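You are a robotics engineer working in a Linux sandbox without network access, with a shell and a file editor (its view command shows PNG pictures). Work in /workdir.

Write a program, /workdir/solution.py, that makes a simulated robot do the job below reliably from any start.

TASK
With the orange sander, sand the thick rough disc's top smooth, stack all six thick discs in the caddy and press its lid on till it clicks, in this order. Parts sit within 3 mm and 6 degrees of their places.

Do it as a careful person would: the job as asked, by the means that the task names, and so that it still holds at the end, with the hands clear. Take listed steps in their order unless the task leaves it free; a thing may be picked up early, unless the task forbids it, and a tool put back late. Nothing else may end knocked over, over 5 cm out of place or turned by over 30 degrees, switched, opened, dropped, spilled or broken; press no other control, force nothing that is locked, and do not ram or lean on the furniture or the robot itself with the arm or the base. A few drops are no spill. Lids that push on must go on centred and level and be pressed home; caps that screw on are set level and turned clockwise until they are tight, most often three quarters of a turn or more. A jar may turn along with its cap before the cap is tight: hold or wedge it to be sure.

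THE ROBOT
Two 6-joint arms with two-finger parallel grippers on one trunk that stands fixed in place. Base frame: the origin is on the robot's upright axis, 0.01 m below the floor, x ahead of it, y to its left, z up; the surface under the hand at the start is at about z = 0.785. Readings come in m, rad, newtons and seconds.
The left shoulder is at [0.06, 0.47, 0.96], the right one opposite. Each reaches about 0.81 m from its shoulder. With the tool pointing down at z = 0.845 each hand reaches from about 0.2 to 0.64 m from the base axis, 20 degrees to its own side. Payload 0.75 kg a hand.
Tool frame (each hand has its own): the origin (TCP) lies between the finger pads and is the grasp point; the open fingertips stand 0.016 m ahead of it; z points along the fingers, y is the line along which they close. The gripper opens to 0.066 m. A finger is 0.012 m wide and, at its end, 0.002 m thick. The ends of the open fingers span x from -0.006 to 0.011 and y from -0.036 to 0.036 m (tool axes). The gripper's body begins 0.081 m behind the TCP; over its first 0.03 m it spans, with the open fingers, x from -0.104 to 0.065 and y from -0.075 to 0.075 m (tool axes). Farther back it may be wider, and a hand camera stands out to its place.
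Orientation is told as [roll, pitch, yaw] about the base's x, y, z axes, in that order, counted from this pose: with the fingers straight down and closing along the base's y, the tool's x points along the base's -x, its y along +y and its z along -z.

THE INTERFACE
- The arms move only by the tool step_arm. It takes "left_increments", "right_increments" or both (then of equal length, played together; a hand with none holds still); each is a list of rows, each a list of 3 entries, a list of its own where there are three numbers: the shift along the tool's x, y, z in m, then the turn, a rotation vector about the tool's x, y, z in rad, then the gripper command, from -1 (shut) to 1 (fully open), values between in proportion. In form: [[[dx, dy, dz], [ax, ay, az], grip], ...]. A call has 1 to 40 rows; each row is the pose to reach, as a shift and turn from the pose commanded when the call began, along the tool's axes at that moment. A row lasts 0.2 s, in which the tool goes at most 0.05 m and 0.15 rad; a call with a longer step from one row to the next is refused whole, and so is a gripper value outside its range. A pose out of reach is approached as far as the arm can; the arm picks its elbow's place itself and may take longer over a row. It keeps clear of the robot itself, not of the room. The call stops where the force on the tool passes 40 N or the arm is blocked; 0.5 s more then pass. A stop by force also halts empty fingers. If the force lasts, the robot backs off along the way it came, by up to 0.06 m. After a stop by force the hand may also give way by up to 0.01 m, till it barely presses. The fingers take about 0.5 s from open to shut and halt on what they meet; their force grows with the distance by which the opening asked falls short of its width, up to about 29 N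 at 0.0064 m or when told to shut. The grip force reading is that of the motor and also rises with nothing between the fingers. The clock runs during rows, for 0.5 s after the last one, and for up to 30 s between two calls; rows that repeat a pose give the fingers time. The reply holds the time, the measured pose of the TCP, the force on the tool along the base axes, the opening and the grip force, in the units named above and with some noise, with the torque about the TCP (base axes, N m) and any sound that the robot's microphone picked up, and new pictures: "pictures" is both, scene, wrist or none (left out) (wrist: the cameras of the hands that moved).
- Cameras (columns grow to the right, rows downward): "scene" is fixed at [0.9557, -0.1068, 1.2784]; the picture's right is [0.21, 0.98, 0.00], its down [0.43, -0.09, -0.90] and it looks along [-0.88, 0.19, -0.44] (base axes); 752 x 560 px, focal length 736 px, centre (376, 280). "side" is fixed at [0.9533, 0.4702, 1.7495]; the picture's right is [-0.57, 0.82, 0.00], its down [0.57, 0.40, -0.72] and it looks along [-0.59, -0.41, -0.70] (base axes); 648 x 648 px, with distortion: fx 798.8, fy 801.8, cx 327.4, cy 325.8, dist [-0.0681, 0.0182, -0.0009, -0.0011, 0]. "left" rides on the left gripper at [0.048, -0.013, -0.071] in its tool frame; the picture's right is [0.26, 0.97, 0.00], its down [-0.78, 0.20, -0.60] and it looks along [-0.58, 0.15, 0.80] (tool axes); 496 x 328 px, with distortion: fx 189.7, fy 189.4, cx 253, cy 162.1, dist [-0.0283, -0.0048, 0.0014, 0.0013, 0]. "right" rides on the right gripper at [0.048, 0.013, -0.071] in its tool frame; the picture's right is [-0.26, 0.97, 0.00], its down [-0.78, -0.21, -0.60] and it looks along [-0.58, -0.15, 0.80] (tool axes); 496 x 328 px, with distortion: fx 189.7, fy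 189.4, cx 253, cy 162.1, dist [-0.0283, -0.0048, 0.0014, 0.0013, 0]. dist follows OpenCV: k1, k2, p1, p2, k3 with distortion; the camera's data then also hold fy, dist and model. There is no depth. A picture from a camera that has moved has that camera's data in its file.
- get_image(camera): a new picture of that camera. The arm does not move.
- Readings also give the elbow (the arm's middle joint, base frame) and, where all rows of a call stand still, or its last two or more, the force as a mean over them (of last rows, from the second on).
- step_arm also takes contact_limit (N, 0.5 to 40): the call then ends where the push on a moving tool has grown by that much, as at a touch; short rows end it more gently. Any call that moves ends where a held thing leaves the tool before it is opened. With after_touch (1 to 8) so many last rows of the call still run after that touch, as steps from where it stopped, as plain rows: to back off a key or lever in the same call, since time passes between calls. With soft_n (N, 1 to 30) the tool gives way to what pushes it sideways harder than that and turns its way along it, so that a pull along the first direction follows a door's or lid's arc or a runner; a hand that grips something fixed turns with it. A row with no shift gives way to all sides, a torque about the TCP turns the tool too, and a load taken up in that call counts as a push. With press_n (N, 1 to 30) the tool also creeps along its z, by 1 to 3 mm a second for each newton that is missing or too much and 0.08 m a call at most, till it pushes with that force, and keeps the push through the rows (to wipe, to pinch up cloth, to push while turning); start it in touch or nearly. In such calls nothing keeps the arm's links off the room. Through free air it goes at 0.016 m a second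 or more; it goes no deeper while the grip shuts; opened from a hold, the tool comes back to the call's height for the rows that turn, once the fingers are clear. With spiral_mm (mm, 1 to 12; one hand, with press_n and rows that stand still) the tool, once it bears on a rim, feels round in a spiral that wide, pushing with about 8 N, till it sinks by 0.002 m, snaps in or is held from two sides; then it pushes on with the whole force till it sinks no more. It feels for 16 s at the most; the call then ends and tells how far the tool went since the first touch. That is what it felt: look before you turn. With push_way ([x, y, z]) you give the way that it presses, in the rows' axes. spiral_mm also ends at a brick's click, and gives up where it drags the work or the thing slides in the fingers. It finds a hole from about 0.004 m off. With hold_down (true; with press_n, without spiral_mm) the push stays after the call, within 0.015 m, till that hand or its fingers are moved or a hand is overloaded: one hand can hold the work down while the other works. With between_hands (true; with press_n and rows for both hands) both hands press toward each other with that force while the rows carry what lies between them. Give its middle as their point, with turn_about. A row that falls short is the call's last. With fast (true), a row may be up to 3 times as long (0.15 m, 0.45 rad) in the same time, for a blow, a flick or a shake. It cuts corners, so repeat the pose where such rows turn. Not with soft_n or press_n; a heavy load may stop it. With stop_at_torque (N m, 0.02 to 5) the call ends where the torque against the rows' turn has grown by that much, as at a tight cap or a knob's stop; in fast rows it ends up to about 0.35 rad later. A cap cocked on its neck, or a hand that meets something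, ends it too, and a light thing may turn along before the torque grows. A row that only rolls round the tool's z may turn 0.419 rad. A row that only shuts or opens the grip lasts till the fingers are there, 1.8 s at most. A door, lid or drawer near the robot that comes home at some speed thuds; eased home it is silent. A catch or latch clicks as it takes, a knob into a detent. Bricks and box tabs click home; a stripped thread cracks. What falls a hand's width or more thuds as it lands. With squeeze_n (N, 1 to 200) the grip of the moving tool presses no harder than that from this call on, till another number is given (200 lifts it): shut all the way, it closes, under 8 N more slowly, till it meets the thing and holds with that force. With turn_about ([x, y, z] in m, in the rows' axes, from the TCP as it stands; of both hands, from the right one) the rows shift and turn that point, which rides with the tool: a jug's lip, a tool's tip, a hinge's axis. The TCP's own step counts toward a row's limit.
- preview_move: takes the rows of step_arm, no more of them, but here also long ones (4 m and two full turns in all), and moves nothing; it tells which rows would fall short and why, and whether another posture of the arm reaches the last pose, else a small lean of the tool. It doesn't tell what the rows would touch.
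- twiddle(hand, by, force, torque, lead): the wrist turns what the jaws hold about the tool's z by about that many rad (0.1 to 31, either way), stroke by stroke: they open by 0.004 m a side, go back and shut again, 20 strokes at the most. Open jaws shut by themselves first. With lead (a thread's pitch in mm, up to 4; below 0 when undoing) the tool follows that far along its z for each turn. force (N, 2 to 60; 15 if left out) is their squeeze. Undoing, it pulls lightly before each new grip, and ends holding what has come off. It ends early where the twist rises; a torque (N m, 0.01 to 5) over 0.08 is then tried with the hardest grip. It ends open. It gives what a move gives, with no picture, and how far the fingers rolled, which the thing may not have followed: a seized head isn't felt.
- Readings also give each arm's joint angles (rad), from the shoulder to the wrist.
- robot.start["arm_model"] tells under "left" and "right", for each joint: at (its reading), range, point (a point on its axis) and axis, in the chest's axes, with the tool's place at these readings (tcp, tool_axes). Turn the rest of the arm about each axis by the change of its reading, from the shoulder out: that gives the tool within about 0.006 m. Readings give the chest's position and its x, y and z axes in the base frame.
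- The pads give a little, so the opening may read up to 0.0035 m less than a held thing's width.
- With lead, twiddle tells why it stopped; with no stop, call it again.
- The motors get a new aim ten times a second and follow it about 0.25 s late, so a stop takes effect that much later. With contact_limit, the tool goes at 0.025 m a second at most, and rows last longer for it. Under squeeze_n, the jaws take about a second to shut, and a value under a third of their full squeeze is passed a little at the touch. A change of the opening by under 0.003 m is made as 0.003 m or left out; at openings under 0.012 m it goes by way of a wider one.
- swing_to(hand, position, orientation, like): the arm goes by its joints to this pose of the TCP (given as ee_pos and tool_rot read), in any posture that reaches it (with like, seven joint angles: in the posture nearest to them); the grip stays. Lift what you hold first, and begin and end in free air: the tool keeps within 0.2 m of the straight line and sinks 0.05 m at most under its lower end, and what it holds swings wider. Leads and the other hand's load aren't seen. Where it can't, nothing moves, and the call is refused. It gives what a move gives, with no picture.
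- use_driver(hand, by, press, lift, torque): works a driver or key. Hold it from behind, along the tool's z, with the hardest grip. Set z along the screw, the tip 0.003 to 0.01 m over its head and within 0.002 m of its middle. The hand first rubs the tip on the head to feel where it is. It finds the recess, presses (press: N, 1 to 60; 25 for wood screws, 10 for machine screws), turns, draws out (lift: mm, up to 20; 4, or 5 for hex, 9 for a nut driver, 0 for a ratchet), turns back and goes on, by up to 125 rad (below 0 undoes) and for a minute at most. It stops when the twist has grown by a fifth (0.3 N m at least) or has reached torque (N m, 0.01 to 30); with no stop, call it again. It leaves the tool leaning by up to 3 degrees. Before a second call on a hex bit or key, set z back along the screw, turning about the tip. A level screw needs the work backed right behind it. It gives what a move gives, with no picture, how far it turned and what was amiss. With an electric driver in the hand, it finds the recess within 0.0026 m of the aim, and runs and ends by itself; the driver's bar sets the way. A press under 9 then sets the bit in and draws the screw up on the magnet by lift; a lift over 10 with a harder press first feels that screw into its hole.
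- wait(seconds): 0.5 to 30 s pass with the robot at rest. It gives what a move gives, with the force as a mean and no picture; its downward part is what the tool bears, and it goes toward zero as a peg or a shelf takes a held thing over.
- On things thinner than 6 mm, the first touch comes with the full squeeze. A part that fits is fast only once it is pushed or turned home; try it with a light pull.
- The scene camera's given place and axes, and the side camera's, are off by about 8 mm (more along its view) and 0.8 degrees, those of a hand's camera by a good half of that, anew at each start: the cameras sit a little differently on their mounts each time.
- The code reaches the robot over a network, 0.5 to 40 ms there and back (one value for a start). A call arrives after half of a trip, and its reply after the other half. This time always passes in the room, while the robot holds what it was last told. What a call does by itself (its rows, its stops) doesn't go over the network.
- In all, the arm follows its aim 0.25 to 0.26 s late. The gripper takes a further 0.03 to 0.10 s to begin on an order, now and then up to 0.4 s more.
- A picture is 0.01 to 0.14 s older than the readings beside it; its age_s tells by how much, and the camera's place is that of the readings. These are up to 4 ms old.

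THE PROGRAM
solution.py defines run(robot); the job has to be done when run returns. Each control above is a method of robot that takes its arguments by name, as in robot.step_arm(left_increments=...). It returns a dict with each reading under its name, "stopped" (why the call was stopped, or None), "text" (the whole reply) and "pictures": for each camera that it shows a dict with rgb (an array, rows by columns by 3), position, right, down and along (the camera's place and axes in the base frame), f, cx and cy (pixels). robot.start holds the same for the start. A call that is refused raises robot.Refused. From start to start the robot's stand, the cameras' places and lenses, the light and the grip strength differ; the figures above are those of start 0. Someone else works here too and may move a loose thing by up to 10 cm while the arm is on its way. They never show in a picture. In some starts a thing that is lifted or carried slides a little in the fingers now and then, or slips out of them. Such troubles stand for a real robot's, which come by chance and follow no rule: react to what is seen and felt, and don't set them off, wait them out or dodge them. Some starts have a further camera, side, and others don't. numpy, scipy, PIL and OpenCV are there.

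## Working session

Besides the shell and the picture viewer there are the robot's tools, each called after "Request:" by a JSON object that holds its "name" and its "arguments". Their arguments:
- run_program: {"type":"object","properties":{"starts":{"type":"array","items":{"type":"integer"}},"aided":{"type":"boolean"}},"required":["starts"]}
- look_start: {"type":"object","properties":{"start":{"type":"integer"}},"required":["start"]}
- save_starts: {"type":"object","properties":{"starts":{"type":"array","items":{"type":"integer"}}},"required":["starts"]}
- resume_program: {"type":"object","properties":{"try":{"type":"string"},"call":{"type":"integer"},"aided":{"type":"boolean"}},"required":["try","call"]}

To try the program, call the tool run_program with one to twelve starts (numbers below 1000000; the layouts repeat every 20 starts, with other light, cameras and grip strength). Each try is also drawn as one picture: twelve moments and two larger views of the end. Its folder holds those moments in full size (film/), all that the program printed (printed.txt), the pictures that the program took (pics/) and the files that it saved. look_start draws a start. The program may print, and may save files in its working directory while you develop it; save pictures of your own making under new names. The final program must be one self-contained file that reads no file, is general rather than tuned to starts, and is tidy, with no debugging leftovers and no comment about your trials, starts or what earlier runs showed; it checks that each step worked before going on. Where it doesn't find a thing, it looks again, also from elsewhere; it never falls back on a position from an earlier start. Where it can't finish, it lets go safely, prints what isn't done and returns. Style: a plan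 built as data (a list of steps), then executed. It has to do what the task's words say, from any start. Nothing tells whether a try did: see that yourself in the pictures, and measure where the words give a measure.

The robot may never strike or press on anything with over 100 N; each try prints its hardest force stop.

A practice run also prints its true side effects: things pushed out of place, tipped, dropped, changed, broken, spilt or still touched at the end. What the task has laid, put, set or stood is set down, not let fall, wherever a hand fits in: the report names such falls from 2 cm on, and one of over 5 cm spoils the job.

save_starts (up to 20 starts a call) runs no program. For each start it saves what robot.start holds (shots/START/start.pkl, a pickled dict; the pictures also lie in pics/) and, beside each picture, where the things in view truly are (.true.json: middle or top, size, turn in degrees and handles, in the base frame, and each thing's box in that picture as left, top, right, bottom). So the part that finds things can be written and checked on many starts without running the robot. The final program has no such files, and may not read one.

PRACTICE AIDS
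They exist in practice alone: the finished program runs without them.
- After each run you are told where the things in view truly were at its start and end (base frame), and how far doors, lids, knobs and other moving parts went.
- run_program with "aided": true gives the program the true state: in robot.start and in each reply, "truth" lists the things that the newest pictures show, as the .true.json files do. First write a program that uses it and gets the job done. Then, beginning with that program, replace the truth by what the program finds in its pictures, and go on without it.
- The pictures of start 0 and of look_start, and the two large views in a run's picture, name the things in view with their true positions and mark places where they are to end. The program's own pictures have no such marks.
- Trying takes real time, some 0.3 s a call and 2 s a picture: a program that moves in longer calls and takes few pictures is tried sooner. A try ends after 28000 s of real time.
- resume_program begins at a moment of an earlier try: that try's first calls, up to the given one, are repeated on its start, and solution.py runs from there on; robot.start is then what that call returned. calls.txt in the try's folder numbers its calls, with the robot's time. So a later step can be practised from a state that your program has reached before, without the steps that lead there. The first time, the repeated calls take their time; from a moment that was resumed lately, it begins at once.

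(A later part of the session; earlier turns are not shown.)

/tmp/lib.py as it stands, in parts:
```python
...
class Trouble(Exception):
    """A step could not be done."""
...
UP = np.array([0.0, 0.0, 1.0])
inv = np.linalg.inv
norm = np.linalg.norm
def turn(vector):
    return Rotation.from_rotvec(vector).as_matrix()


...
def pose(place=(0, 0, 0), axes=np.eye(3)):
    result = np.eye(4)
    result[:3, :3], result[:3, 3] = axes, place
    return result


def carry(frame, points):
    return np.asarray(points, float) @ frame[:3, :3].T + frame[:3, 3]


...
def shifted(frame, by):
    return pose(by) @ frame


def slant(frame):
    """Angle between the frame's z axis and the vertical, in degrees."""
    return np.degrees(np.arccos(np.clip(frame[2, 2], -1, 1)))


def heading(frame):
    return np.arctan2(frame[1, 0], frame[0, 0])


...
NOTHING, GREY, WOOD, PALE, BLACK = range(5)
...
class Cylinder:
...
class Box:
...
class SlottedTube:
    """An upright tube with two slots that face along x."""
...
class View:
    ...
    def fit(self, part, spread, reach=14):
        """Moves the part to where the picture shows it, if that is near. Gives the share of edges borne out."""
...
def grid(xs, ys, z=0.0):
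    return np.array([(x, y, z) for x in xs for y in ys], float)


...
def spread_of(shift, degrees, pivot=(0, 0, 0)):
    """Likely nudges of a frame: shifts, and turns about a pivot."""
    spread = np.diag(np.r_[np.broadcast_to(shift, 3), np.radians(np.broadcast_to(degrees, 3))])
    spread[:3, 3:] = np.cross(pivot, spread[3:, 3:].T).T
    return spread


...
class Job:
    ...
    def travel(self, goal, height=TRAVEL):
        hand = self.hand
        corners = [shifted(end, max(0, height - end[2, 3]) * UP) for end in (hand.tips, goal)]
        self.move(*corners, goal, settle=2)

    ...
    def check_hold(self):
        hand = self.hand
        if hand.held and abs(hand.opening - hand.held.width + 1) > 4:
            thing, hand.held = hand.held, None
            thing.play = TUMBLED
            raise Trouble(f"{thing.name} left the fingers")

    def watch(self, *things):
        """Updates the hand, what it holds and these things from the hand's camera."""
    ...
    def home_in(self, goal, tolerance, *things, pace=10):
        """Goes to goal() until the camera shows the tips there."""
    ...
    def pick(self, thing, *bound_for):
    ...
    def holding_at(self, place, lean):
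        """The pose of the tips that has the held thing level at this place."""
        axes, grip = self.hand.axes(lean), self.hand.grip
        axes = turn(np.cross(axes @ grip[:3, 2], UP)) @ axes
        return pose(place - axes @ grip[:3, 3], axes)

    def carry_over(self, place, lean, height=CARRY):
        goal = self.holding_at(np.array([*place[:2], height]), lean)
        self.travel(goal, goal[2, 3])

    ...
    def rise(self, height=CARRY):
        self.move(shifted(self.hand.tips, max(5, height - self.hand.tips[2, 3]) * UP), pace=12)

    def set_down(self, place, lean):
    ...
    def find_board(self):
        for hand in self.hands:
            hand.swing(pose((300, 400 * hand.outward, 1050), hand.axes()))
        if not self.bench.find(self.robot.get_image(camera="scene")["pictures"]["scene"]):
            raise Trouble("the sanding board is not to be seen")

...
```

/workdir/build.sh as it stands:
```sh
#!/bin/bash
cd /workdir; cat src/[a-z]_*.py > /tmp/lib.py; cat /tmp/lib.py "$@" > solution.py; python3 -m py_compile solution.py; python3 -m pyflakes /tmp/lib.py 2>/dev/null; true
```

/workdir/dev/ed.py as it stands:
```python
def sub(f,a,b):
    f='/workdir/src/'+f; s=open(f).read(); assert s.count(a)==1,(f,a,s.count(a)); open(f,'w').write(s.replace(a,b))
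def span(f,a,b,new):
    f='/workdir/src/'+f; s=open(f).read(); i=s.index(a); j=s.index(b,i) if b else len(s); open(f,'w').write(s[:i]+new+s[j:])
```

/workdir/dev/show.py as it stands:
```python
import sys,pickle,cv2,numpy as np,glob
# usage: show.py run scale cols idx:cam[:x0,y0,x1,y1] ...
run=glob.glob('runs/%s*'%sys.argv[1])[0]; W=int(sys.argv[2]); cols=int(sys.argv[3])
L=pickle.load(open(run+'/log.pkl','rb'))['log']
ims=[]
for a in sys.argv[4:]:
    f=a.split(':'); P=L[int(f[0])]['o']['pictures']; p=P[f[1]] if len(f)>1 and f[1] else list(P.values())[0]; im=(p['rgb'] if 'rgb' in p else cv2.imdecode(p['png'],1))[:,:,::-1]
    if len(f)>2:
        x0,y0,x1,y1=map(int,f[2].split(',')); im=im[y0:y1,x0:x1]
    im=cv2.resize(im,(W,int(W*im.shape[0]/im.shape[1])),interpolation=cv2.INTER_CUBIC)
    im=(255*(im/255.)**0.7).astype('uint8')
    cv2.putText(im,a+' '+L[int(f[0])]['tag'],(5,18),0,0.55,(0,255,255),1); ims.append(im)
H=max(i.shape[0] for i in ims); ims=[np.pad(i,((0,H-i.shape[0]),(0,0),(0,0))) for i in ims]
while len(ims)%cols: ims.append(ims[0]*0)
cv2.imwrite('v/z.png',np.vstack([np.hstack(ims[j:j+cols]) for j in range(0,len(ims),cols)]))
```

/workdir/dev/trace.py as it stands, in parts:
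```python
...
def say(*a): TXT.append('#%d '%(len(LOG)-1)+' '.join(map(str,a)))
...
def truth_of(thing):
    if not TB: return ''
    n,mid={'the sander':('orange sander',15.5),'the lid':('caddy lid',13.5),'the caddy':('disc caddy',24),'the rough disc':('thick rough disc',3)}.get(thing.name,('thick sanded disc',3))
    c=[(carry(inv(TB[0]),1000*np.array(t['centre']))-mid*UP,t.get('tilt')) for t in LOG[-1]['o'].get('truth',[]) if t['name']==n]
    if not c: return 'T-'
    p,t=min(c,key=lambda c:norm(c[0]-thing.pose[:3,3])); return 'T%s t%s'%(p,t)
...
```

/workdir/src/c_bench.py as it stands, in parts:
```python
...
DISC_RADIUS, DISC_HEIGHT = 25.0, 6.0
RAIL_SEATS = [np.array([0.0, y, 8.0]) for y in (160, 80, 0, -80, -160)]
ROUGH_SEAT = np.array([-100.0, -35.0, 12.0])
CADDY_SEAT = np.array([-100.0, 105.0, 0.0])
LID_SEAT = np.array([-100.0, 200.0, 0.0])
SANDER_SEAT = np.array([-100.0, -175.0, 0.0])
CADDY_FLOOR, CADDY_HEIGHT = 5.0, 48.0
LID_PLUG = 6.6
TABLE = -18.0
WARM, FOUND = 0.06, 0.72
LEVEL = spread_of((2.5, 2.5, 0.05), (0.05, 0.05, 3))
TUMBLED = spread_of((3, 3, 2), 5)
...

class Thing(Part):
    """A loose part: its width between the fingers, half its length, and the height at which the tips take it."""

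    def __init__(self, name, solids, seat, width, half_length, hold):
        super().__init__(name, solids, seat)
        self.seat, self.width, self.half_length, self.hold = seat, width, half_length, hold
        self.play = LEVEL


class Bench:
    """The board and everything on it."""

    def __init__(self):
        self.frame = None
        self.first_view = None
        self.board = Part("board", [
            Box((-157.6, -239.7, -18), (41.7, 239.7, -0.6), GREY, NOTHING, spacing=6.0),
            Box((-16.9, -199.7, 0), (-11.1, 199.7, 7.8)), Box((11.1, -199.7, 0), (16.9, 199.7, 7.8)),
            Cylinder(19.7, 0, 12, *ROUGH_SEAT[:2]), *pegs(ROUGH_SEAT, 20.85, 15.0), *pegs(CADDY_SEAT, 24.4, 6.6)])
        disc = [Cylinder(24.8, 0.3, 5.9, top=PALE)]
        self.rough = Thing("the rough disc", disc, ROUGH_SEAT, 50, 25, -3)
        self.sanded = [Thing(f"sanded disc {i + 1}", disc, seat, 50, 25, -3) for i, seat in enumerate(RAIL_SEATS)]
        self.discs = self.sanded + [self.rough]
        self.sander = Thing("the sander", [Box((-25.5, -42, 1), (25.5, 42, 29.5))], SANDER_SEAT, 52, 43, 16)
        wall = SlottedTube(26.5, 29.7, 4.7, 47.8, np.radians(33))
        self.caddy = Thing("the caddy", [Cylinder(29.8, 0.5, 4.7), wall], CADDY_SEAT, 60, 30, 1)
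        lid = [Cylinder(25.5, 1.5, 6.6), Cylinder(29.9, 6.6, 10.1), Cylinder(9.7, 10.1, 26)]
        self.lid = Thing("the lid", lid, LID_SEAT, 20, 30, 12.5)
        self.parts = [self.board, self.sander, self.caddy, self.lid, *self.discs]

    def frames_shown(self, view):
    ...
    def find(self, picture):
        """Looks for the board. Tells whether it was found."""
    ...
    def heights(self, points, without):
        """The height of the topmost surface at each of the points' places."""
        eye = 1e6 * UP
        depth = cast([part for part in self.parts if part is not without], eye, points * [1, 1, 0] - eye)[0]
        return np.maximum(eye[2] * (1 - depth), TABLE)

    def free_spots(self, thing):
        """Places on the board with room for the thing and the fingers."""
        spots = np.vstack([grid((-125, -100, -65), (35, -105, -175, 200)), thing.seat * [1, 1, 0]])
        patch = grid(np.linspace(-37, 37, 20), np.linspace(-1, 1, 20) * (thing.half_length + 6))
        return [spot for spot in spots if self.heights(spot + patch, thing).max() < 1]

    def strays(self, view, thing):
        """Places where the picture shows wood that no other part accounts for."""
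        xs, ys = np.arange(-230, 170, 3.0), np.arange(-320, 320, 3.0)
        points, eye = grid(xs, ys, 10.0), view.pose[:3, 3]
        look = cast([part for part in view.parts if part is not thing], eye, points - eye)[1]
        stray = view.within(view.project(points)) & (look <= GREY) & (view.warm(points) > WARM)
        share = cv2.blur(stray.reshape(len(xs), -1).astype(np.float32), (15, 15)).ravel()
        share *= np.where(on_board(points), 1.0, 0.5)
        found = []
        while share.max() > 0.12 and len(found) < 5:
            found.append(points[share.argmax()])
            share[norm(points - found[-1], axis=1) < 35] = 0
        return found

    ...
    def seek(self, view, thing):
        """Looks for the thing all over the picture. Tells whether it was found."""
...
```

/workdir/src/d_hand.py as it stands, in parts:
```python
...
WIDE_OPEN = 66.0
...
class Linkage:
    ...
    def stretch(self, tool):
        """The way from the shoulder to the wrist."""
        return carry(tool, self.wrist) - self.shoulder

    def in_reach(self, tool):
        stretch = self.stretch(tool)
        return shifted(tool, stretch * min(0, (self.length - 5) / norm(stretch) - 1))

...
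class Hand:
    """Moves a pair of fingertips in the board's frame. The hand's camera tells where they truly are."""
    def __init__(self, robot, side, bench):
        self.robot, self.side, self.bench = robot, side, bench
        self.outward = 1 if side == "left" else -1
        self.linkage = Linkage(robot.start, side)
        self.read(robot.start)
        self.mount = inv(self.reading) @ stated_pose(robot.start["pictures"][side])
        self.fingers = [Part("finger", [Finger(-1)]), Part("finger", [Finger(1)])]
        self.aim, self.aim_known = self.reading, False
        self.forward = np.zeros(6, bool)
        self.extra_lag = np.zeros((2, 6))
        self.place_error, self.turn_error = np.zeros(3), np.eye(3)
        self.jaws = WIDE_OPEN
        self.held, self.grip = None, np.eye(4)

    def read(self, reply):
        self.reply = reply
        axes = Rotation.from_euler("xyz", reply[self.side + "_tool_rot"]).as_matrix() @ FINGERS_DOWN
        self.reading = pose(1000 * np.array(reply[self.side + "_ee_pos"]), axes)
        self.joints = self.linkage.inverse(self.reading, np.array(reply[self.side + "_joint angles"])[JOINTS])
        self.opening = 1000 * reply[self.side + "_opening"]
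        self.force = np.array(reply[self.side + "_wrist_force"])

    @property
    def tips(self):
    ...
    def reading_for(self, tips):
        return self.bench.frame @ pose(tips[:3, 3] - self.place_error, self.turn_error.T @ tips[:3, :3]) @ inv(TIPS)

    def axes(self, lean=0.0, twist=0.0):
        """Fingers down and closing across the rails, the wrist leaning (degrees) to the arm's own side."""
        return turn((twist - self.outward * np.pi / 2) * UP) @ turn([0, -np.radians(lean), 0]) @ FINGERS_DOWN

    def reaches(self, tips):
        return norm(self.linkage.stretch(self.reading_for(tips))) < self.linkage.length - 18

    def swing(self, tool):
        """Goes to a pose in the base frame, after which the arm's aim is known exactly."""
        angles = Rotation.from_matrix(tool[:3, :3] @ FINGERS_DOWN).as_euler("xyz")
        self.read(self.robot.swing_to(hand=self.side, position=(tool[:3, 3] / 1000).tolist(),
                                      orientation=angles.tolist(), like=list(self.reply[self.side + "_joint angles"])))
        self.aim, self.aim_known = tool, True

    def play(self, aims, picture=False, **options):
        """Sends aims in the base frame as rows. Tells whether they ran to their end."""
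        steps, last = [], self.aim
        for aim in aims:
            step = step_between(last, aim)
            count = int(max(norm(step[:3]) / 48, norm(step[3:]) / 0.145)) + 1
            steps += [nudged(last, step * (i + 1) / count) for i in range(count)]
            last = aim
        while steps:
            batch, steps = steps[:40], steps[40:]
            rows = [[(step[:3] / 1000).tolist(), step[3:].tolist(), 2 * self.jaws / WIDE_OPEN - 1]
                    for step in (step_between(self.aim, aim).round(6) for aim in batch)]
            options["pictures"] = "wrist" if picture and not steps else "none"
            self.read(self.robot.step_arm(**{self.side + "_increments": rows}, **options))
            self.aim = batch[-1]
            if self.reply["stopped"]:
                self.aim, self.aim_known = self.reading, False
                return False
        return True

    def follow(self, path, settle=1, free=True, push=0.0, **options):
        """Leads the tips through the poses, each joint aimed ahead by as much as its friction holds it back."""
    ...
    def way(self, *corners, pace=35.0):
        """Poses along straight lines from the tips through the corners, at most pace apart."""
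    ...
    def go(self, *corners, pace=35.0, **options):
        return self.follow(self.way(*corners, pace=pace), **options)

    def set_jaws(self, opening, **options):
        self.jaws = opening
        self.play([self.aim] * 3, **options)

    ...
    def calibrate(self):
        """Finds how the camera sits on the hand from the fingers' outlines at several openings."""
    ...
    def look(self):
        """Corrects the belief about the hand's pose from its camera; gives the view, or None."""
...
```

View /workdir/v/z.png

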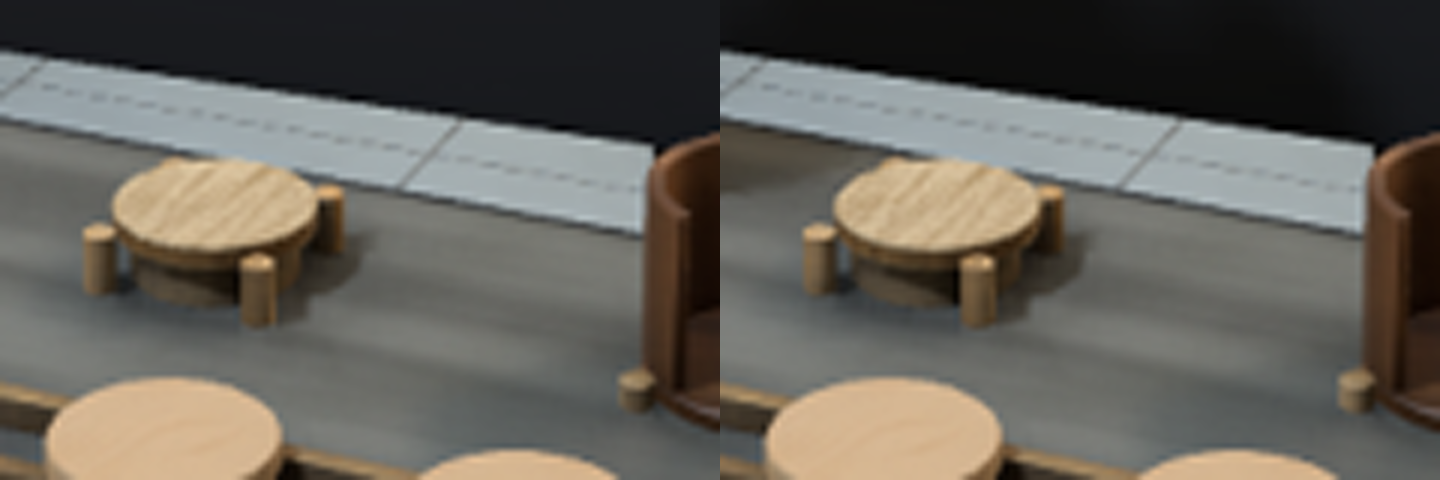

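```bash
cd /workdir/dev && python3 - <<'E'
from ed import *
sub('c_bench.py','''        self.sander = Thing("the sander", [Box((-25.5, -42, 1), (25.5, 42, 29.5))], SANDER_SEAT, 52, 43, 16)
''','''        block = [Box((-x, -y, 1), (x, y, z)) for x, y, z in ((24.8, 40.4, 28.5), (22.8, 42.4, 28.5), (22.8, 40.4, 30.5))]
        self.sander = Thing("the sander", block, SANDER_SEAT, 52, 43, 16)
''')
E
cd ..; cat > dev/e7.py <<'E'
def exp(robot):
    j=Job(robot); j.find_board(); b=j.bench
    ph=np.arange(1,41)*2*np.pi/8
    modes=[('y fast',np.c_[0*ph,22*np.cos(4*ph)],dict(push=8),5),
           ('y long',np.c_[0*ph,32*np.sin(2*ph)],dict(push=8),8),
           ('y long',np.c_[10*np.sin(ph*.4),32*np.sin(2*ph)],dict(push=8),8),
           ('y long12',np.c_[10*np.sin(ph*.4),28*np.sin(2*ph)],dict(push=12),4),
           ('y push16',np.c_[0*ph,22*np.sin(2*ph)],dict(push=16),3),
           ('y push24',np.c_[0*ph,22*np.sin(2*ph)],dict(push=24),1)]
    for name,xy,opt,n in modes:
        lean=j.pick(b.sander,ROUGH_SEAT); h=j.hand
        j.carry_over(ROUGH_SEAT,lean,35); j.watch()
        top=ROUGH_SEAT+6*UP
        j.home_in(lambda: j.holding_at(top+2*UP,lean),1.5)
        for k in range(n):
            T=j.holding_at(top,lean)
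            h.follow([shifted(T,(x,y,0)) for x,y in xy*(-1)**k],free=False,settle=0,picture=True,**opt); j.check_hold(); j.watch(); say('SAND',name,h.force,truth_of(b.sander),truth_of(b.rough),h.grip[:3,3])
        j.rise(); j.set_down(SANDER_SEAT,lean)
        j.travel(pose((-100,-5,40),h.axes()),60); j.watch(); say('SANDCHECK')
E
./build.sh dev/trace.py dev/e7.py
```

```text
(no output)
```

Request:
{"name": "run_program", "arguments": {"starts": [5], "aided": true}}

```text
start 5: the program ran to its end; ended at 403 s after 115 calls; force stops 0; side effects: none; picture: runs/010_start5/film.png
truly, at the start (base frame, m): orange sander middle [0.313, -0.257, 0.804], turned -93.0 degrees; thick rough disc middle [0.321, -0.117, 0.803], turned -93.0 degrees; thick sanded disc middle [0.432, 0.072, 0.799], turned -93.0 degrees; thick sanded disc middle [0.428, -0.008, 0.799], turned -56.0 degrees; thick sanded disc middle [0.423, -0.088, 0.799], turned -19.0 degrees; thick sanded disc middle [0.419, -0.168, 0.799], turned 18.0 degrees; thick sanded disc middle [0.414, -0.247, 0.799], turned 55.0 degrees; caddy lid middle [0.334, 0.118, 0.802], turned -93.0 degrees; disc caddy middle [0.329, 0.023, 0.812], turned -93.0 degrees; sanding board middle [0.365, -0.084, 0.787], turned -93.0 degrees; drill battery middle [0.298, 0.3, 0.806], turned -93.0 degrees; cordless drill middle [0.39, 0.265, 0.809], turned -93.0 degrees; drill trigger middle [0.421, 0.292, 0.807], slid to -0.0 (shut 0.0, open 0.008); wooden blank middle [0.508, -0.23, 0.772], turned -73.0 degrees; wooden blank middle [0.451, -0.419, 0.825], turned 6.0 degrees; wooden blank middle [0.439, -0.419, 0.816], turned 93.0 degrees
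truly, at the end (base frame, m): orange sander middle [0.312, -0.263, 0.804], turned -91.0 degrees; thick rough disc middle [0.32, -0.118, 0.803], turned -119.0 degrees; thick sanded disc middle [0.431, 0.071, 0.799], turned -93.0 degrees; thick sanded disc middle [0.426, -0.009, 0.799], turned -56.0 degrees; thick sanded disc middle [0.422, -0.088, 0.799], turned -19.0 degrees; thick sanded disc middle [0.417, -0.168, 0.799], turned 18.0 degrees; thick sanded disc middle [0.413, -0.248, 0.799], turned 55.0 degrees; caddy lid middle [0.333, 0.117, 0.802], turned -93.0 degrees; sanding board middle [0.364, -0.085, 0.787], turned -93.0 degrees; wooden blank middle [0.415, -0.422, 0.79], turned 80.0 degrees; wooden blank middle [0.439, -0.419, 0.816], turned 93.0 degrees; wooden blank middle [0.451, -0.419, 0.825], turned 6.0 degrees; wooden blank middle [0.508, -0.23, 0.772], turned -73.0 degrees; folded sandpaper middle [0.524, -0.28, 0.78], its own corners [[0.489, -0.259, 0.77], [0.49, -0.267, 0.802], [0.553, -0.257, 0.802], [0.552, -0.249, 0.77]], 53% lying open; white tape strip middle [0.449, -0.45, 0.851], turned -25.0 degrees; wooden key fob middle [0.416, -0.472, 0.835], turned -76.0 degrees
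truly, parts that move: drill trigger slides from 0 (shut) to 8 (open) mm: -0 at the start, -0 to -0 on the way, -0 at the end
```

```bash
cd /workdir && grep -E "EVENT|TROUBLE|CRASH|SEEK|LOOKFAIL|SAND" runs/010*/trace.txt | sed 's/  */ /g'; python3 dev/show.py 010 400 3 $(grep SANDCHECK runs/010*/trace.txt | sed 's/#\([0-9]*\).*/\1::160,0,340,140/')
```

```text
#13 SAND y fast [-2.8 -7.3 13.4] T[-99.2 -20.8 17.5] t2 T[-100.4 -33.9 12.0] t178 [ 0.2 0.0 15.2]
#14 SAND y fast [1.9 3.6 3.7] T[-101.4 -53.0 18.5] t0 T[-100.3 -35.9 12.0] t180 [ 0.4 0.0 14.5]
#15 SAND y fast [-3.3 -8.9 14.5] T[-99.0 -23.8 17.5] t2 T[-99.5 -33.9 12.0] t178 [ 0.5 0.1 14.1]
#16 SAND y fast [2.2 4.7 4.6] T[-102.4 -52.1 18.5] t0 T[-100.3 -35.9 12.0] t180 [ 0.8 0.1 13.4]
#17 SAND y fast [-1.9 -7.2 13.0] T[-99.1 -22.8 17.5] t2 T[-99.5 -33.9 12.0] t178 [ 0.8 0.1 13.0]
#24 SANDCHECK
#33 SAND y long [-2.6 -8.2 12.6] T[-100.0 -41.9 17.5] t0 T[-100.4 -33.9 12.0] t180 [-0.0 0.1 15.2]
#34 SAND y long [3.5 5.1 4.6] T[-101.5 -33.0 18.5] t0 T[-100.3 -35.9 12.0] t180 [ 0.0 0.1 14.0]
#35 SAND y long [-2.0 -6.1 10.1] T[-100.9 -44.0 17.5] t0 T[-100.4 -33.9 12.0] t180 [ 0.0 0.1 13.0]
#36 SAND y long [3.0 5.4 4.6] T[-102.6 -32.0 18.5] t0 T[-100.4 -34.9 12.0] t180 [ 0.1 0.1 12.1]
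#37 SAND y long [-2.4 -7.0 11.8] T[-98.8 -44.8 17.5] t0 T[-100.4 -33.9 12.0] t180 [ 0.0 0.2 11.0]
#38 SAND y long [2.1 5.0 5.8] T[-101.6 -32.0 18.5] t0 T[-100.4 -34.9 12.0] t180 [ 0.1 0.1 10.0]
#39 SAND y long [-4.6 -8.9 13.1] T[-99.9 -43.9 17.5] t0 T[-100.4 -33.9 12.0] t180 [0.1 0.2 9.1]
#40 SAND y long [1.9 4.3 5.0] T[-100.4 -33.9 18.5] t0 T[-100.3 -35.9 12.0] t180 [0.1 0.2 8.5]
#47 SANDCHECK
#54 SAND y long [-3.6 -7.8 12.5] T[-101.0 -42.0 17.5] t0 T[-99.4 -34.9 12.0] t180 [ 0.4 0.1 15.9]
#55 SAND y long [2.2 4.1 4.3] T[-101.5 -33.0 18.5] t0 T[-100.4 -34.9 12.0] t180 [ 0.6 0.1 14.7]
#56 SAND y long [-3.3 -6.9 13.0] T[-101.0 -42.0 17.5] t0 T[-99.4 -34.9 12.0] t180 [ 0.6 0.1 14.0]
#57 SAND y long [2.2 4.6 3.4] T[-101.5 -33.0 18.5] t0 T[-101.4 -35.0 12.0] t180 [ 0.6 0.1 12.6]
#58 SAND y long [-3.6 -7.9 11.9] T[-101.9 -44.0 17.5] t0 T[-99.5 -33.9 12.0] t180 [ 0.6 0.1 12.0]
#59 SAND y long [3.0 4.6 5.4] T[-99.5 -32.9 18.5] t0 T[-100.4 -34.9 12.0] t180 [ 0.7 0.1 10.8]
#60 SAND y long [-2.9 -7.0 12.5] T[-100.9 -44.0 17.5] t0 T[-99.4 -34.9 12.0] t180 [ 0.6 0.1 10.2]
#61 SAND y long [3.6 5.4 4.6] T[-100.5 -32.9 18.5] t1 T[-100.4 -34.9 12.0] t179 [0.7 0.1 9.4]
#68 SANDCHECK
#75 SAND y long12 [-5.1 -9.1 16.9] T[-101.9 -44.0 17.5] t0 T[-99.4 -34.9 12.0] t180 [-0.4 0.1 13.0]
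#76 SAND y long12 [2.3 5.6 5.3] T[-100.3 -35.9 18.5] t0 T[-100.4 -34.9 12.0] t180 [0.4 0.1 9.8]
#77 SAND y long12 [-4.1 -8.6 15.4] T[-102.8 -46.1 17.5] t0 T[-99.5 -33.9 12.0] t180 [0.7 0.1 7.4]
#78 SAND y long12 [3.4 5.5 6.9] T[-100.3 -35.9 18.5] t0 T[-100.3 -35.9 12.0] t180 [ 1.4 -0.0 4.8]
#85 SANDCHECK
#92 SAND y push16 [-5.5 -9.8 18.2] T[-103.6 -49.1 17.5] t0 T[-100.4 -33.9 12.0] t180 [ 0.5 0.3 11.6]
#93 SAND y push16 [3.9 4.8 6.0] T[-103.2 -39.1 18.5] t0 T[-100.4 -33.9 12.0] t180 [1.5 0.5 7.0]
#94 SAND y push16 [-2.7 -5.9 6.9] T[-101.7 -47.0 18.5] t1 T[-101.3 -36.0 12.0] t179 [1.5 0.5 7.0]
#101 SANDCHECK
#108 SAND y push24 [-4.4 -9.1 18.9] T[-107.3 -55.3 18.5] t1 T[-101.3 -36.0 13.0] t179 [-0.1 0.1 15.4]
#114 TROUBLE set_down/rise/move the sander is not where it was set down
#114 CRASH Traceback (most recent call last):
 j.rise(); j.set_down(SANDER_SEAT,lean)
```

View /workdir/v/z.png

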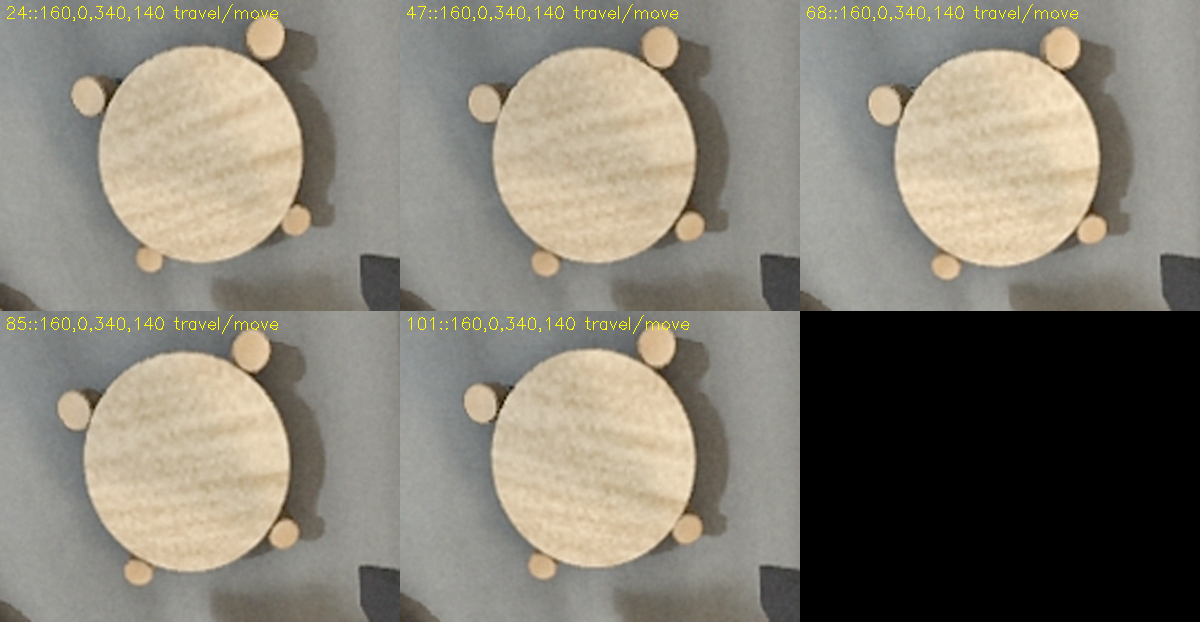

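```bash
cd /workdir/dev && python3 - <<'E'
from ed import *
span('c_bench.py','class Thing(Part):','class Bench:','''class Thing(Part):
    """A loose part: its size, its width between the fingers and the height at which the tips take it."""

    def __init__(self, name, solids, seat, size, width, hold):
        super().__init__(name, solids, seat)
        self.seat, self.size, self.width, self.hold = seat, size, width, hold
        self.play = LEVEL

    def lies_at(self, place):
        return norm(self.pose[:3, 3] - place) < 3 and slant(self.pose) < 6


''')
span('c_bench.py','        disc = [Cylinder(24.8','        self.parts = [','''        disc = dict(solids=[Cylinder(24.8, 0.3, 5.9, top=PALE)], size=(50, 50, 6), width=50, hold=-3)
        block = [Box((-x, -y, 1), (x, y, z)) for x, y, z in ((24.8, 40.4, 28.5), (22.8, 42.4, 28.5), (22.8, 40.4, 30.5))]
        caddy = [Cylinder(29.8, 0.5, 4.7), SlottedTube(26.5, 29.7, 4.7, 47.8, np.radians(33))]
        lid = [Cylinder(25.5, 1.5, 6.6), Cylinder(29.9, 6.6, 10.1), Cylinder(9.7, 10.1, 26)]
        self.rough = Thing("the rough disc", seat=ROUGH_SEAT, **disc)
        self.sanded = [Thing(f"sanded disc {i + 1}", seat=seat, **disc) for i, seat in enumerate(RAIL_SEATS)]
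        self.discs = self.sanded + [self.rough]
        self.sander = Thing("the sander", block, SANDER_SEAT, size=(52, 85, 31), width=51, hold=18)
        self.caddy = Thing("the caddy", caddy, CADDY_SEAT, size=(60, 60, 48), width=60, hold=2)
        self.lid = Thing("the lid", lid, LID_SEAT, size=(60, 60, 27), width=20, hold=12.5)
''')
sub('c_bench.py','''        self.parts = [self.board, self.sander, self.caddy, self.lid, *self.discs]
''','''        self.things = [self.sander, self.caddy, self.lid, *self.discs]
        self.parts = [self.board, *self.things]
''')
sub('c_bench.py','LID_PLUG = 6.6','LID_PLUG = 6.0')
span('c_bench.py','    def free_spots(','    def strays(','''    def has_room(self, thing, place):
        """Whether the board is bare round this place."""
        patch = grid(np.linspace(-34, 34, 20), np.linspace(-0.5, 0.5, 20) * (thing.size[1] + 10))
        return self.heights(place + patch, thing).max() < 1

    def free_spots(self, thing):
        return [spot for spot in grid((-115, -70), (35, -100, -175, 190)) if self.has_room(thing, spot)]

    def headroom(self, without=None):
        """A height that is clear of everything on the board."""
        return 12 + max(thing.pose[2, 3] + thing.size[2] + thing.size[1] / 2 * norm(thing.pose[:2, 2])
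                        for thing in self.things if thing is not without)

''')
sub('d_hand.py','''    def reaches(self, tips):
        return norm(self.linkage.stretch(self.reading_for(tips))) < self.linkage.length - 18
''','''    def spare_reach(self, tips):
        return self.linkage.length - norm(self.linkage.stretch(self.reading_for(tips)))
''')
sub('d_hand.py','''        self.read(robot.start)
''','''        self.heard = ""
        self.read(robot.start)
''')
sub('d_hand.py','''        self.force = np.array(reply[self.side + "_wrist_force"])
''','''        self.force = np.array(reply[self.side + "_wrist_force"])
        self.heard += str(reply.get("heard") or "")
''')
sub('d_hand.py','''    def play(self, aims''','''    def lift(self, height):
        """Goes straight up to this height, and makes sure of the arm's aim."""
        self.play([self.linkage.in_reach(shifted(self.aim, up * UP)) for up in np.linspace(0, max(0, height - self.tips[2, 3]), 5)])
        if not self.aim_known:
            self.swing(self.linkage.in_reach(shifted(self.reading, 15 * UP)))

    def play(self, aims''')
sub('d_hand.py','''        self.jaws = WIDE_OPEN
        self.held, self.grip''','''        self.rest = pose((300, 400 * self.outward, 1050), self.axes())
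        self.jaws = WIDE_OPEN
        self.held, self.grip''')
E
cd ..; cat > src/e_job.py <<'E'
# --------------------------------------------------------------------------
# Taking, carrying and setting down, with one hand over the board at a time
# --------------------------------------------------------------------------

LEANS = range(0, 41, 5)
TWISTS = np.radians([0, 30, -30, 60, -60, 90, -90])
SLOT_LEAN = 20
IN_HAND = spread_of((0.6, 2.0, 1.5), (4.0, 0.7, 1.5))
Route = namedtuple("Route", "hand lean twist place")


def finger_points(opening):
    """Points on the two fingers, in the frame of their tips."""
    return np.array([(x, side * (opening / 2 + y), -up) for up in (0, 6, 15, 30, 45) for side in (-1, 1)
                     for x in (-5 - 0.36 * up, 0, 5 + 0.2 * up) for y in (0.1 * up, 2.5 + 0.43 * up)])


class Handler:
    def __init__(self, robot):
        self.robot, self.bench = robot, Bench()
        self.hands = [Hand(robot, side, self.bench) for side in ("right", "left")]
        self.hand, self.route = None, None
        self.calibrated = []

    def park(self):
        """Takes the working hand up and off to its side."""
        if self.hand:
            self.hand.lift(130)
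            if not self.hand.play([self.hand.rest]):
                raise Trouble(f"the {self.hand.side} hand was stopped on its way back")
            self.hand = None

    def use(self, hand):
        """Brings this hand over the board, with the other one out of the way."""
        if hand is self.hand:
            return
        self.park()
        self.hand, hand.jaws = hand, WIDE_OPEN
        for x, y in ((-60, 100), (-100, 50), (-90, 160)):
            self.move(pose((x, y * hand.outward, 115), hand.axes()), settle=2)
            if hand not in self.calibrated and hand.calibrate():
                self.calibrated.append(hand)
            if hand in self.calibrated and hand.look():
                return
        self.park()
        raise Trouble(f"the {hand.side} hand's camera does not find the board")

    def move(self, *corners, **options):
        self.check(self.hand.go(*corners, picture=True, **options))

    def check(self, finished=True):
        """Raises Trouble if the last move was stopped or the held thing is not held well."""
        hand, thing = self.hand, self.hand.held
        if thing and hand.opening < 2:
            hand.held, thing.play = None, TUMBLED
            thing.pose = pose((*thing.pose[:2, 3], self.bench.heights(thing.pose[None, :3, 3], thing)[0]))
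            raise Trouble(f"{thing.name} is not in the fingers")
        if thing and abs(hand.opening + 1.5 - thing.width) > 4:
            raise Trouble(f"{thing.name} sits badly in the fingers")
        if not finished:
            raise Trouble(f"the {hand.side} hand was stopped: {hand.reply['stopped']}")

    def travel(self, goal):
        """Goes up, across and down to the goal."""
        hand = self.hand
        hanging = max(0, hand.tips[2, 3] - (hand.tips @ hand.grip)[2, 3]) if hand.held else 8
        height = self.bench.headroom(hand.held) + hanging
        self.move(*[shifted(end, max(0, height - end[2, 3]) * UP) for end in (hand.tips, goal)], goal, settle=2)

    def rise(self):
        self.move(shifted(self.hand.tips, max(5, self.bench.headroom() - self.hand.tips[2, 3]) * UP), pace=12)

    def watch(self, *things):
        """Updates the hand, what it holds and these things from the hand's camera."""
        hand = self.hand
        view = hand.look()
        if not view:
            raise Trouble(f"the {hand.side} hand's camera lost sight of the board")
        if hand.held:
            if view.fit(hand.held, IN_HAND) < FOUND:
                view.fit(hand.held, 3 * IN_HAND, 40)
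            hand.grip = inv(hand.tips) @ hand.held.pose
        for thing in things:
            view.fit(thing, thing.play)
        return view

    def home_in(self, goal, tolerance, *things, pace=10):
        """Goes to goal() until the camera shows the tips there."""
        for attempt in range(12):
            self.move(goal(), pace=pace)
            self.watch(*things)
            miss = goal()[:3, 3] - self.hand.tips[:3, 3]
            if norm(miss * [1, 1, 0.5]) < tolerance * max(1, attempt / 4):
                return
        raise Trouble(f"the {self.hand.side} hand does not come to rest at its place")

    def sees(self, thing):
        view = self.hand.look()
        return bool(view) and (view.fit(thing, thing.play) > FOUND or self.bench.seek(view, thing))

    def look_around(self, thing):
        hand, (x, y) = self.hand, thing.pose[:2, 3]
        for lookout in ((x, y), (-70, y - 80), (-70, y + 80)):
            place = np.clip(lookout[0], -120, -40), hand.outward * np.clip(lookout[1] * hand.outward - 40, -90, 170), 150
            self.travel(pose(place, hand.axes(15)))
            if self.sees(thing):
                return
        raise Trouble(f"{thing.name} is not to be seen")

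    def grasp(self, thing, route):
        """Where the tips take the thing, and by how much its surroundings keep them too high."""
        own_twist = (heading(thing.pose) + np.pi / 2) % np.pi - np.pi / 2 if thing is self.bench.sander else 0.0
        pinch = max(thing.hold, DISC_HEIGHT / 2)
        tips = pose(carry(thing.pose, pinch * UP), route.hand.axes(route.lean, own_twist + route.twist))
        points = carry(tips, np.vstack([finger_points(thing.width + gap) for gap in (3, 9, 16)]))
        lacking = np.max(self.bench.heights(points, thing) + 1.8 - points[:, 2])
        return shifted(tips, max(lacking, thing.hold - pinch) * UP), max(0, lacking)

    def effort(self, hand, axes, place):
        """How awkward it is for the hand to work at this place, in degrees of lean."""
        spare = min(hand.spare_reach(pose((*place[:2], z), axes)) for z in (0, 70))
        return 0.5 * max(0, 40 - spare) if spare > 14 else np.inf

    def best_route(self, thing, goal):
        """The easiest way to take the thing and bring it to the goal, or else to where another grip can."""
        def efforts(hand, *places):
            return np.array([sum(self.effort(hand, hand.axes(lean), place) for place in places) for lean in LEANS])

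        upright = np.where(np.array(LEANS) <= SLOT_LEAN, 0, np.inf)
        onward = [(spot, 25 + min((efforts(hand, spot, goal) + LEANS + upright).min() for hand in self.hands))
                  for spot in self.bench.free_spots(thing)]
        if slant(thing.pose) < 8:
            onward.append((goal, upright))
        best, least = None, np.inf
        for hand in self.hands:
            ahead = np.array([efforts(hand, place) + extra for place, extra in onward])
            for twist, (i, lean) in itertools.product(TWISTS[:1 if thing is self.bench.sander else None], enumerate(LEANS)):
                route = Route(hand, lean, twist, onward[ahead[:, i].argmin()][0])
                cost = lean + 40 * abs(twist) + ahead[:, i].min() + (0 if hand is self.hand else 10)
                if cost < least:
                    tips, lacking = self.grasp(thing, route)
                    cost += self.effort(hand, tips[:3, :3], tips[:3, 3]) + 15 * lacking + 400 * abs(tips[:3, 1] @ thing.pose[:3, 2])
                if cost < least:
                    best, least = route, cost
        if not best:
            raise Trouble(f"{thing.name} is out of reach")
        return best

    def approach(self, thing, goal):
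        """Brings a hand over the thing, wherever that now is."""
        for _ in range(5):
            believed = thing.pose
            self.route = self.best_route(thing, goal)
            self.use(self.route.hand)
            self.hand.jaws = WIDE_OPEN
            tips = self.grasp(thing, self.route)[0]
            self.travel(pose((*tips[:2, 3], self.bench.headroom()), tips[:3, :3]))
            if not self.sees(thing):
                self.look_around(thing)
            elif norm(thing.pose[:3, 3] - believed[:3, 3]) < 6 and abs(slant(thing.pose) - slant(believed)) < 5:
                return
        raise Trouble(f"{thing.name} does not stay put")

    def pick(self, thing, goal):
        self.approach(thing, goal)
        hand = self.hand
        self.home_in(lambda: shifted(self.grasp(thing, self.route)[0], 20 * UP), 2.5, thing)
        hand.jaws = min(WIDE_OPEN, thing.width + 20)
        self.home_in(lambda: self.grasp(thing, self.route)[0], 1.0, thing, pace=7)
        hand.set_jaws(0, picture=True)
        view = hand.look()
        if view:
            view.fit(thing, thing.play)
        if thing is not self.bench.sander:
            across = hand.tips[:3, 1] @ thing.pose[:3, :3]
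            thing.pose = thing.pose @ pose(axes=turn(np.arctan2(across[1], across[0]) * UP))
        hand.held, hand.grip = thing, inv(hand.tips) @ thing.pose
        self.check()

    def fetch(self, thing, goal):
        """Brings the thing over the goal, passing it on by way of the board where one grip will not do."""
        for _ in range(3):
            self.pick(thing, goal)
            if self.route.place is goal:
                return self.carry_over(goal)
            self.set_down(self.route.place)
        raise Trouble(f"{thing.name} cannot be brought to its place")

    def holding_at(self, place):
        """The pose of the tips that has the held thing level at this place."""
        axes, grip = self.hand.axes(self.route.lean), self.hand.grip
        tilt = np.cross(axes @ grip[:3, 2], UP)
        axes = turn(tilt / max(1, norm(tilt) / 0.25)) @ axes
        return pose(place - axes @ grip[:3, 3], axes)

    def just_over(self, place):
        """The same, but with the tips kept clear of a surface at that height."""
        tips = self.holding_at(place)
        return shifted(tips, max(0, place[2] + 1.2 + 5 * abs(tips[2, 0]) - tips[2, 3]) * UP)

    def carry_over(self, place):
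        self.travel(self.holding_at(np.array([*place[:2], self.bench.headroom(self.hand.held)])))
        self.watch()

    def let_go(self, place):
        """Opens the fingers and draws them up. Tells whether the thing is then seen at its place."""
        hand = self.hand
        thing, hand.held = hand.held, None
        hand.set_jaws(thing.width + 11)
        thing.pose, thing.play = pose(place), LEVEL
        self.rise()
        return self.sees(thing) and thing.lies_at(place)

    def set_down(self, place):
        self.carry_over(place)
        self.home_in(lambda: self.just_over(place + 6 * UP), 1.2)
        self.move(self.just_over(place), pace=4, free=False)
        return self.let_go(place)

    def recover(self):
        """Gets the working hand empty and up in free air."""
        hand = self.hand
        if not hand:
            return
        hand.lift(self.bench.headroom(hand.held) + 20)
        if hand.held:
            self.watch()
            spots = self.bench.free_spots(hand.held)
            self.set_down(min(spots, key=lambda spot: norm(spot - hand.tips[:3, 3]) + self.effort(hand, hand.axes(self.route.lean), spot)))


# --------------------------------------------------------------------------
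# The job
# --------------------------------------------------------------------------

SANDING_PUSH = 8.0
SANDING_BOUTS = [(8, 30)] * 5 + [(22, 8)] * 3
LID_PUSHES = range(3, 60, 3)
MOST_LID_FORCE = 34.0
ATTEMPTS = 6
Step = namedtuple("Step", "words action arguments", defaults=[()])


def strokes(reach_x, reach_y):
    """Ten strokes to and fro along the longer reach, wandering slowly along the shorter one."""
    phase = np.linspace(0, 2 * np.pi, 41)[1:]
    rates = (10, 1) if reach_x > reach_y else (1, 10)
    return np.c_[reach_x * np.sin(rates[0] * phase), reach_y * np.sin(rates[1] * phase), 0 * phase]


class Job(Handler):
    def __init__(self, robot):
        super().__init__(robot)
        self.bouts = list(SANDING_BOUTS)
        self.clicked = False

    def find_board(self):
        for hand in self.hands:
            hand.swing(hand.rest)
        if not self.bench.find(self.robot.get_image(camera="scene")["pictures"]["scene"]):
            raise Trouble("the sanding board is not to be seen")

    def sand(self):
        """Rubs the sander over the disc. A bout counts if it ends with the sole bearing flat on the disc."""
        sander, disc = self.bench.sander, self.bench.rough
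        self.fetch(sander, ROUGH_SEAT)
        hand, top = self.hand, carry(disc.pose, DISC_HEIGHT * UP)
        self.home_in(lambda: self.holding_at(top + 3 * UP), 1.5)
        while self.bouts:
            path = [shifted(self.holding_at(top), by) for by in strokes(*self.bouts[0])]
            self.check(hand.follow(path, settle=0, free=False, push=SANDING_PUSH, picture=True))
            self.watch()
            off = sander.pose[:3, 3] - top
            if norm(off[:2]) > 22 or abs(off[2]) > 3 or slant(sander.pose) > 6 or hand.force[2] < 3:
                raise Trouble("the sander does not bear on the disc")
            self.bouts.pop(0)
            if self.bouts and hand.tips[2, 3] - top[2] < 6:
                raise Trouble("the sander has crept up in the fingers")
        self.rise()

    def put_sander_back(self):
        sander = self.bench.sander
        if not (self.hand and self.hand.held):
            self.fetch(sander, SANDER_SEAT)
        if not self.set_down(SANDER_SEAT):
            raise Trouble("the sander does not stand at its place")

    def stack(self, disc, below):
        """Lowers the disc into the caddy, the fingers going down its slots."""
        caddy, level = self.bench.caddy, CADDY_FLOOR + DISC_HEIGHT * below
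        self.fetch(disc, caddy.pose[:3, 3])
        self.home_in(lambda: self.just_over(carry(caddy.pose, CADDY_HEIGHT * UP)), 0.7, caddy, pace=4)
        for height in [*np.arange(CADDY_HEIGHT - 10, level + 4, -12), level]:
            self.move(self.just_over(carry(caddy.pose, height * UP)), pace=4)
            self.watch(caddy)
            off = carry(inv(caddy.pose), disc.pose[:3, 3]) - height * UP
            if norm(off[:2]) > 4 or off[2] > 11 or slant(disc.pose) > 15:
                raise Trouble(f"{disc.name} has caught on the caddy")
        if not self.let_go(carry(caddy.pose, level * UP)):
            raise Trouble(f"{disc.name} does not lie flat in the caddy")

    def close_lid(self):
        """Sets the lid in the caddy's mouth and pushes ever harder till it clicks."""
        lid, caddy = self.bench.lid, self.bench.caddy

        def over_home(height):
            return carry(caddy.pose, (CADDY_HEIGHT - LID_PLUG + height) * UP)

        if lid.lies_at(over_home(1)):
            self.pick(lid, over_home(0))
        else:
            self.clicked = False
            self.fetch(lid, over_home(0))
            self.home_in(lambda: self.holding_at(over_home(LID_PLUG + 3)), 0.6, caddy, pace=4)
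        hand = self.hand
        hand.heard = ""
        self.move(self.holding_at(over_home(1)), pace=2, free=False)
        self.watch(caddy)
        if not lid.lies_at(over_home(1)):
            raise Trouble("the lid has caught on the caddy's rim")
        seated = hand.tips
        for push in LID_PUSHES:
            if self.clicked or hand.force[2] > MOST_LID_FORCE:
                break
            self.clicked = "snap" in hand.heard or "click" in hand.heard
            if not hand.follow([seated], free=False, push=push):
                break
        if hand.aim_known:
            hand.follow([seated] * 2, free=False, push=(push / 2, 0))
        self.clicked = self.clicked or "snap" in hand.heard or "click" in hand.heard
        if not self.let_go(over_home(0)) or not self.clicked:
            raise Trouble("the lid has not clicked home")


def plan(job):
    discs = [job.bench.rough, *job.bench.sanded[::-1]]
    return [
        Step("find the sanding board", job.find_board),
        Step("sand the rough disc's top", job.sand),
        Step("put the sander back", job.put_sander_back),
        *[Step(f"stack {disc.name} in the caddy", job.stack, (disc, below)) for below, disc in enumerate(discs)],
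        Step("press the lid on till it clicks", job.close_lid),
        Step("take the hands clear", job.park),
    ]


def carry_out(job, step):
    """Tries the step until it works, starting afresh after each trouble. Tells whether it did."""
    for attempt in range(ATTEMPTS):
        try:
            if attempt:
                job.recover()
            step.action(*step.arguments)
            return True
        except (Trouble, job.robot.Refused) as trouble:
            print(f"Trying to {step.words}: {trouble}")
    return False


def run(robot):
    job = Job(robot)
    steps = plan(job)
    for number, step in enumerate(steps):
        if not carry_out(job, step):
            carry_out(job, Step("let go safely", job.recover))
            carry_out(job, steps[-1])
            print("Not done: " + "; ".join(rest.words for rest in steps[number:]) + ".")
            return
    print("Done.")
E
cat > dev/sum.sh <<'E'
#!/bin/bash
for d in /workdir/runs/$1_*; do echo "== $(basename $d)"; grep -E "EVENT|TROUBLE|CRASH|SEEK|LOOKFAIL|Error" $d/trace.txt | grep -v "close_lid None {'heard': 'snap'}" | sed 's/  */ /g' | cut -c1-${3:-190} | head -${2:-8}; done
E
chmod +x dev/sum.sh; ./build.sh dev/trace.py
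```

```text
(no output)
```

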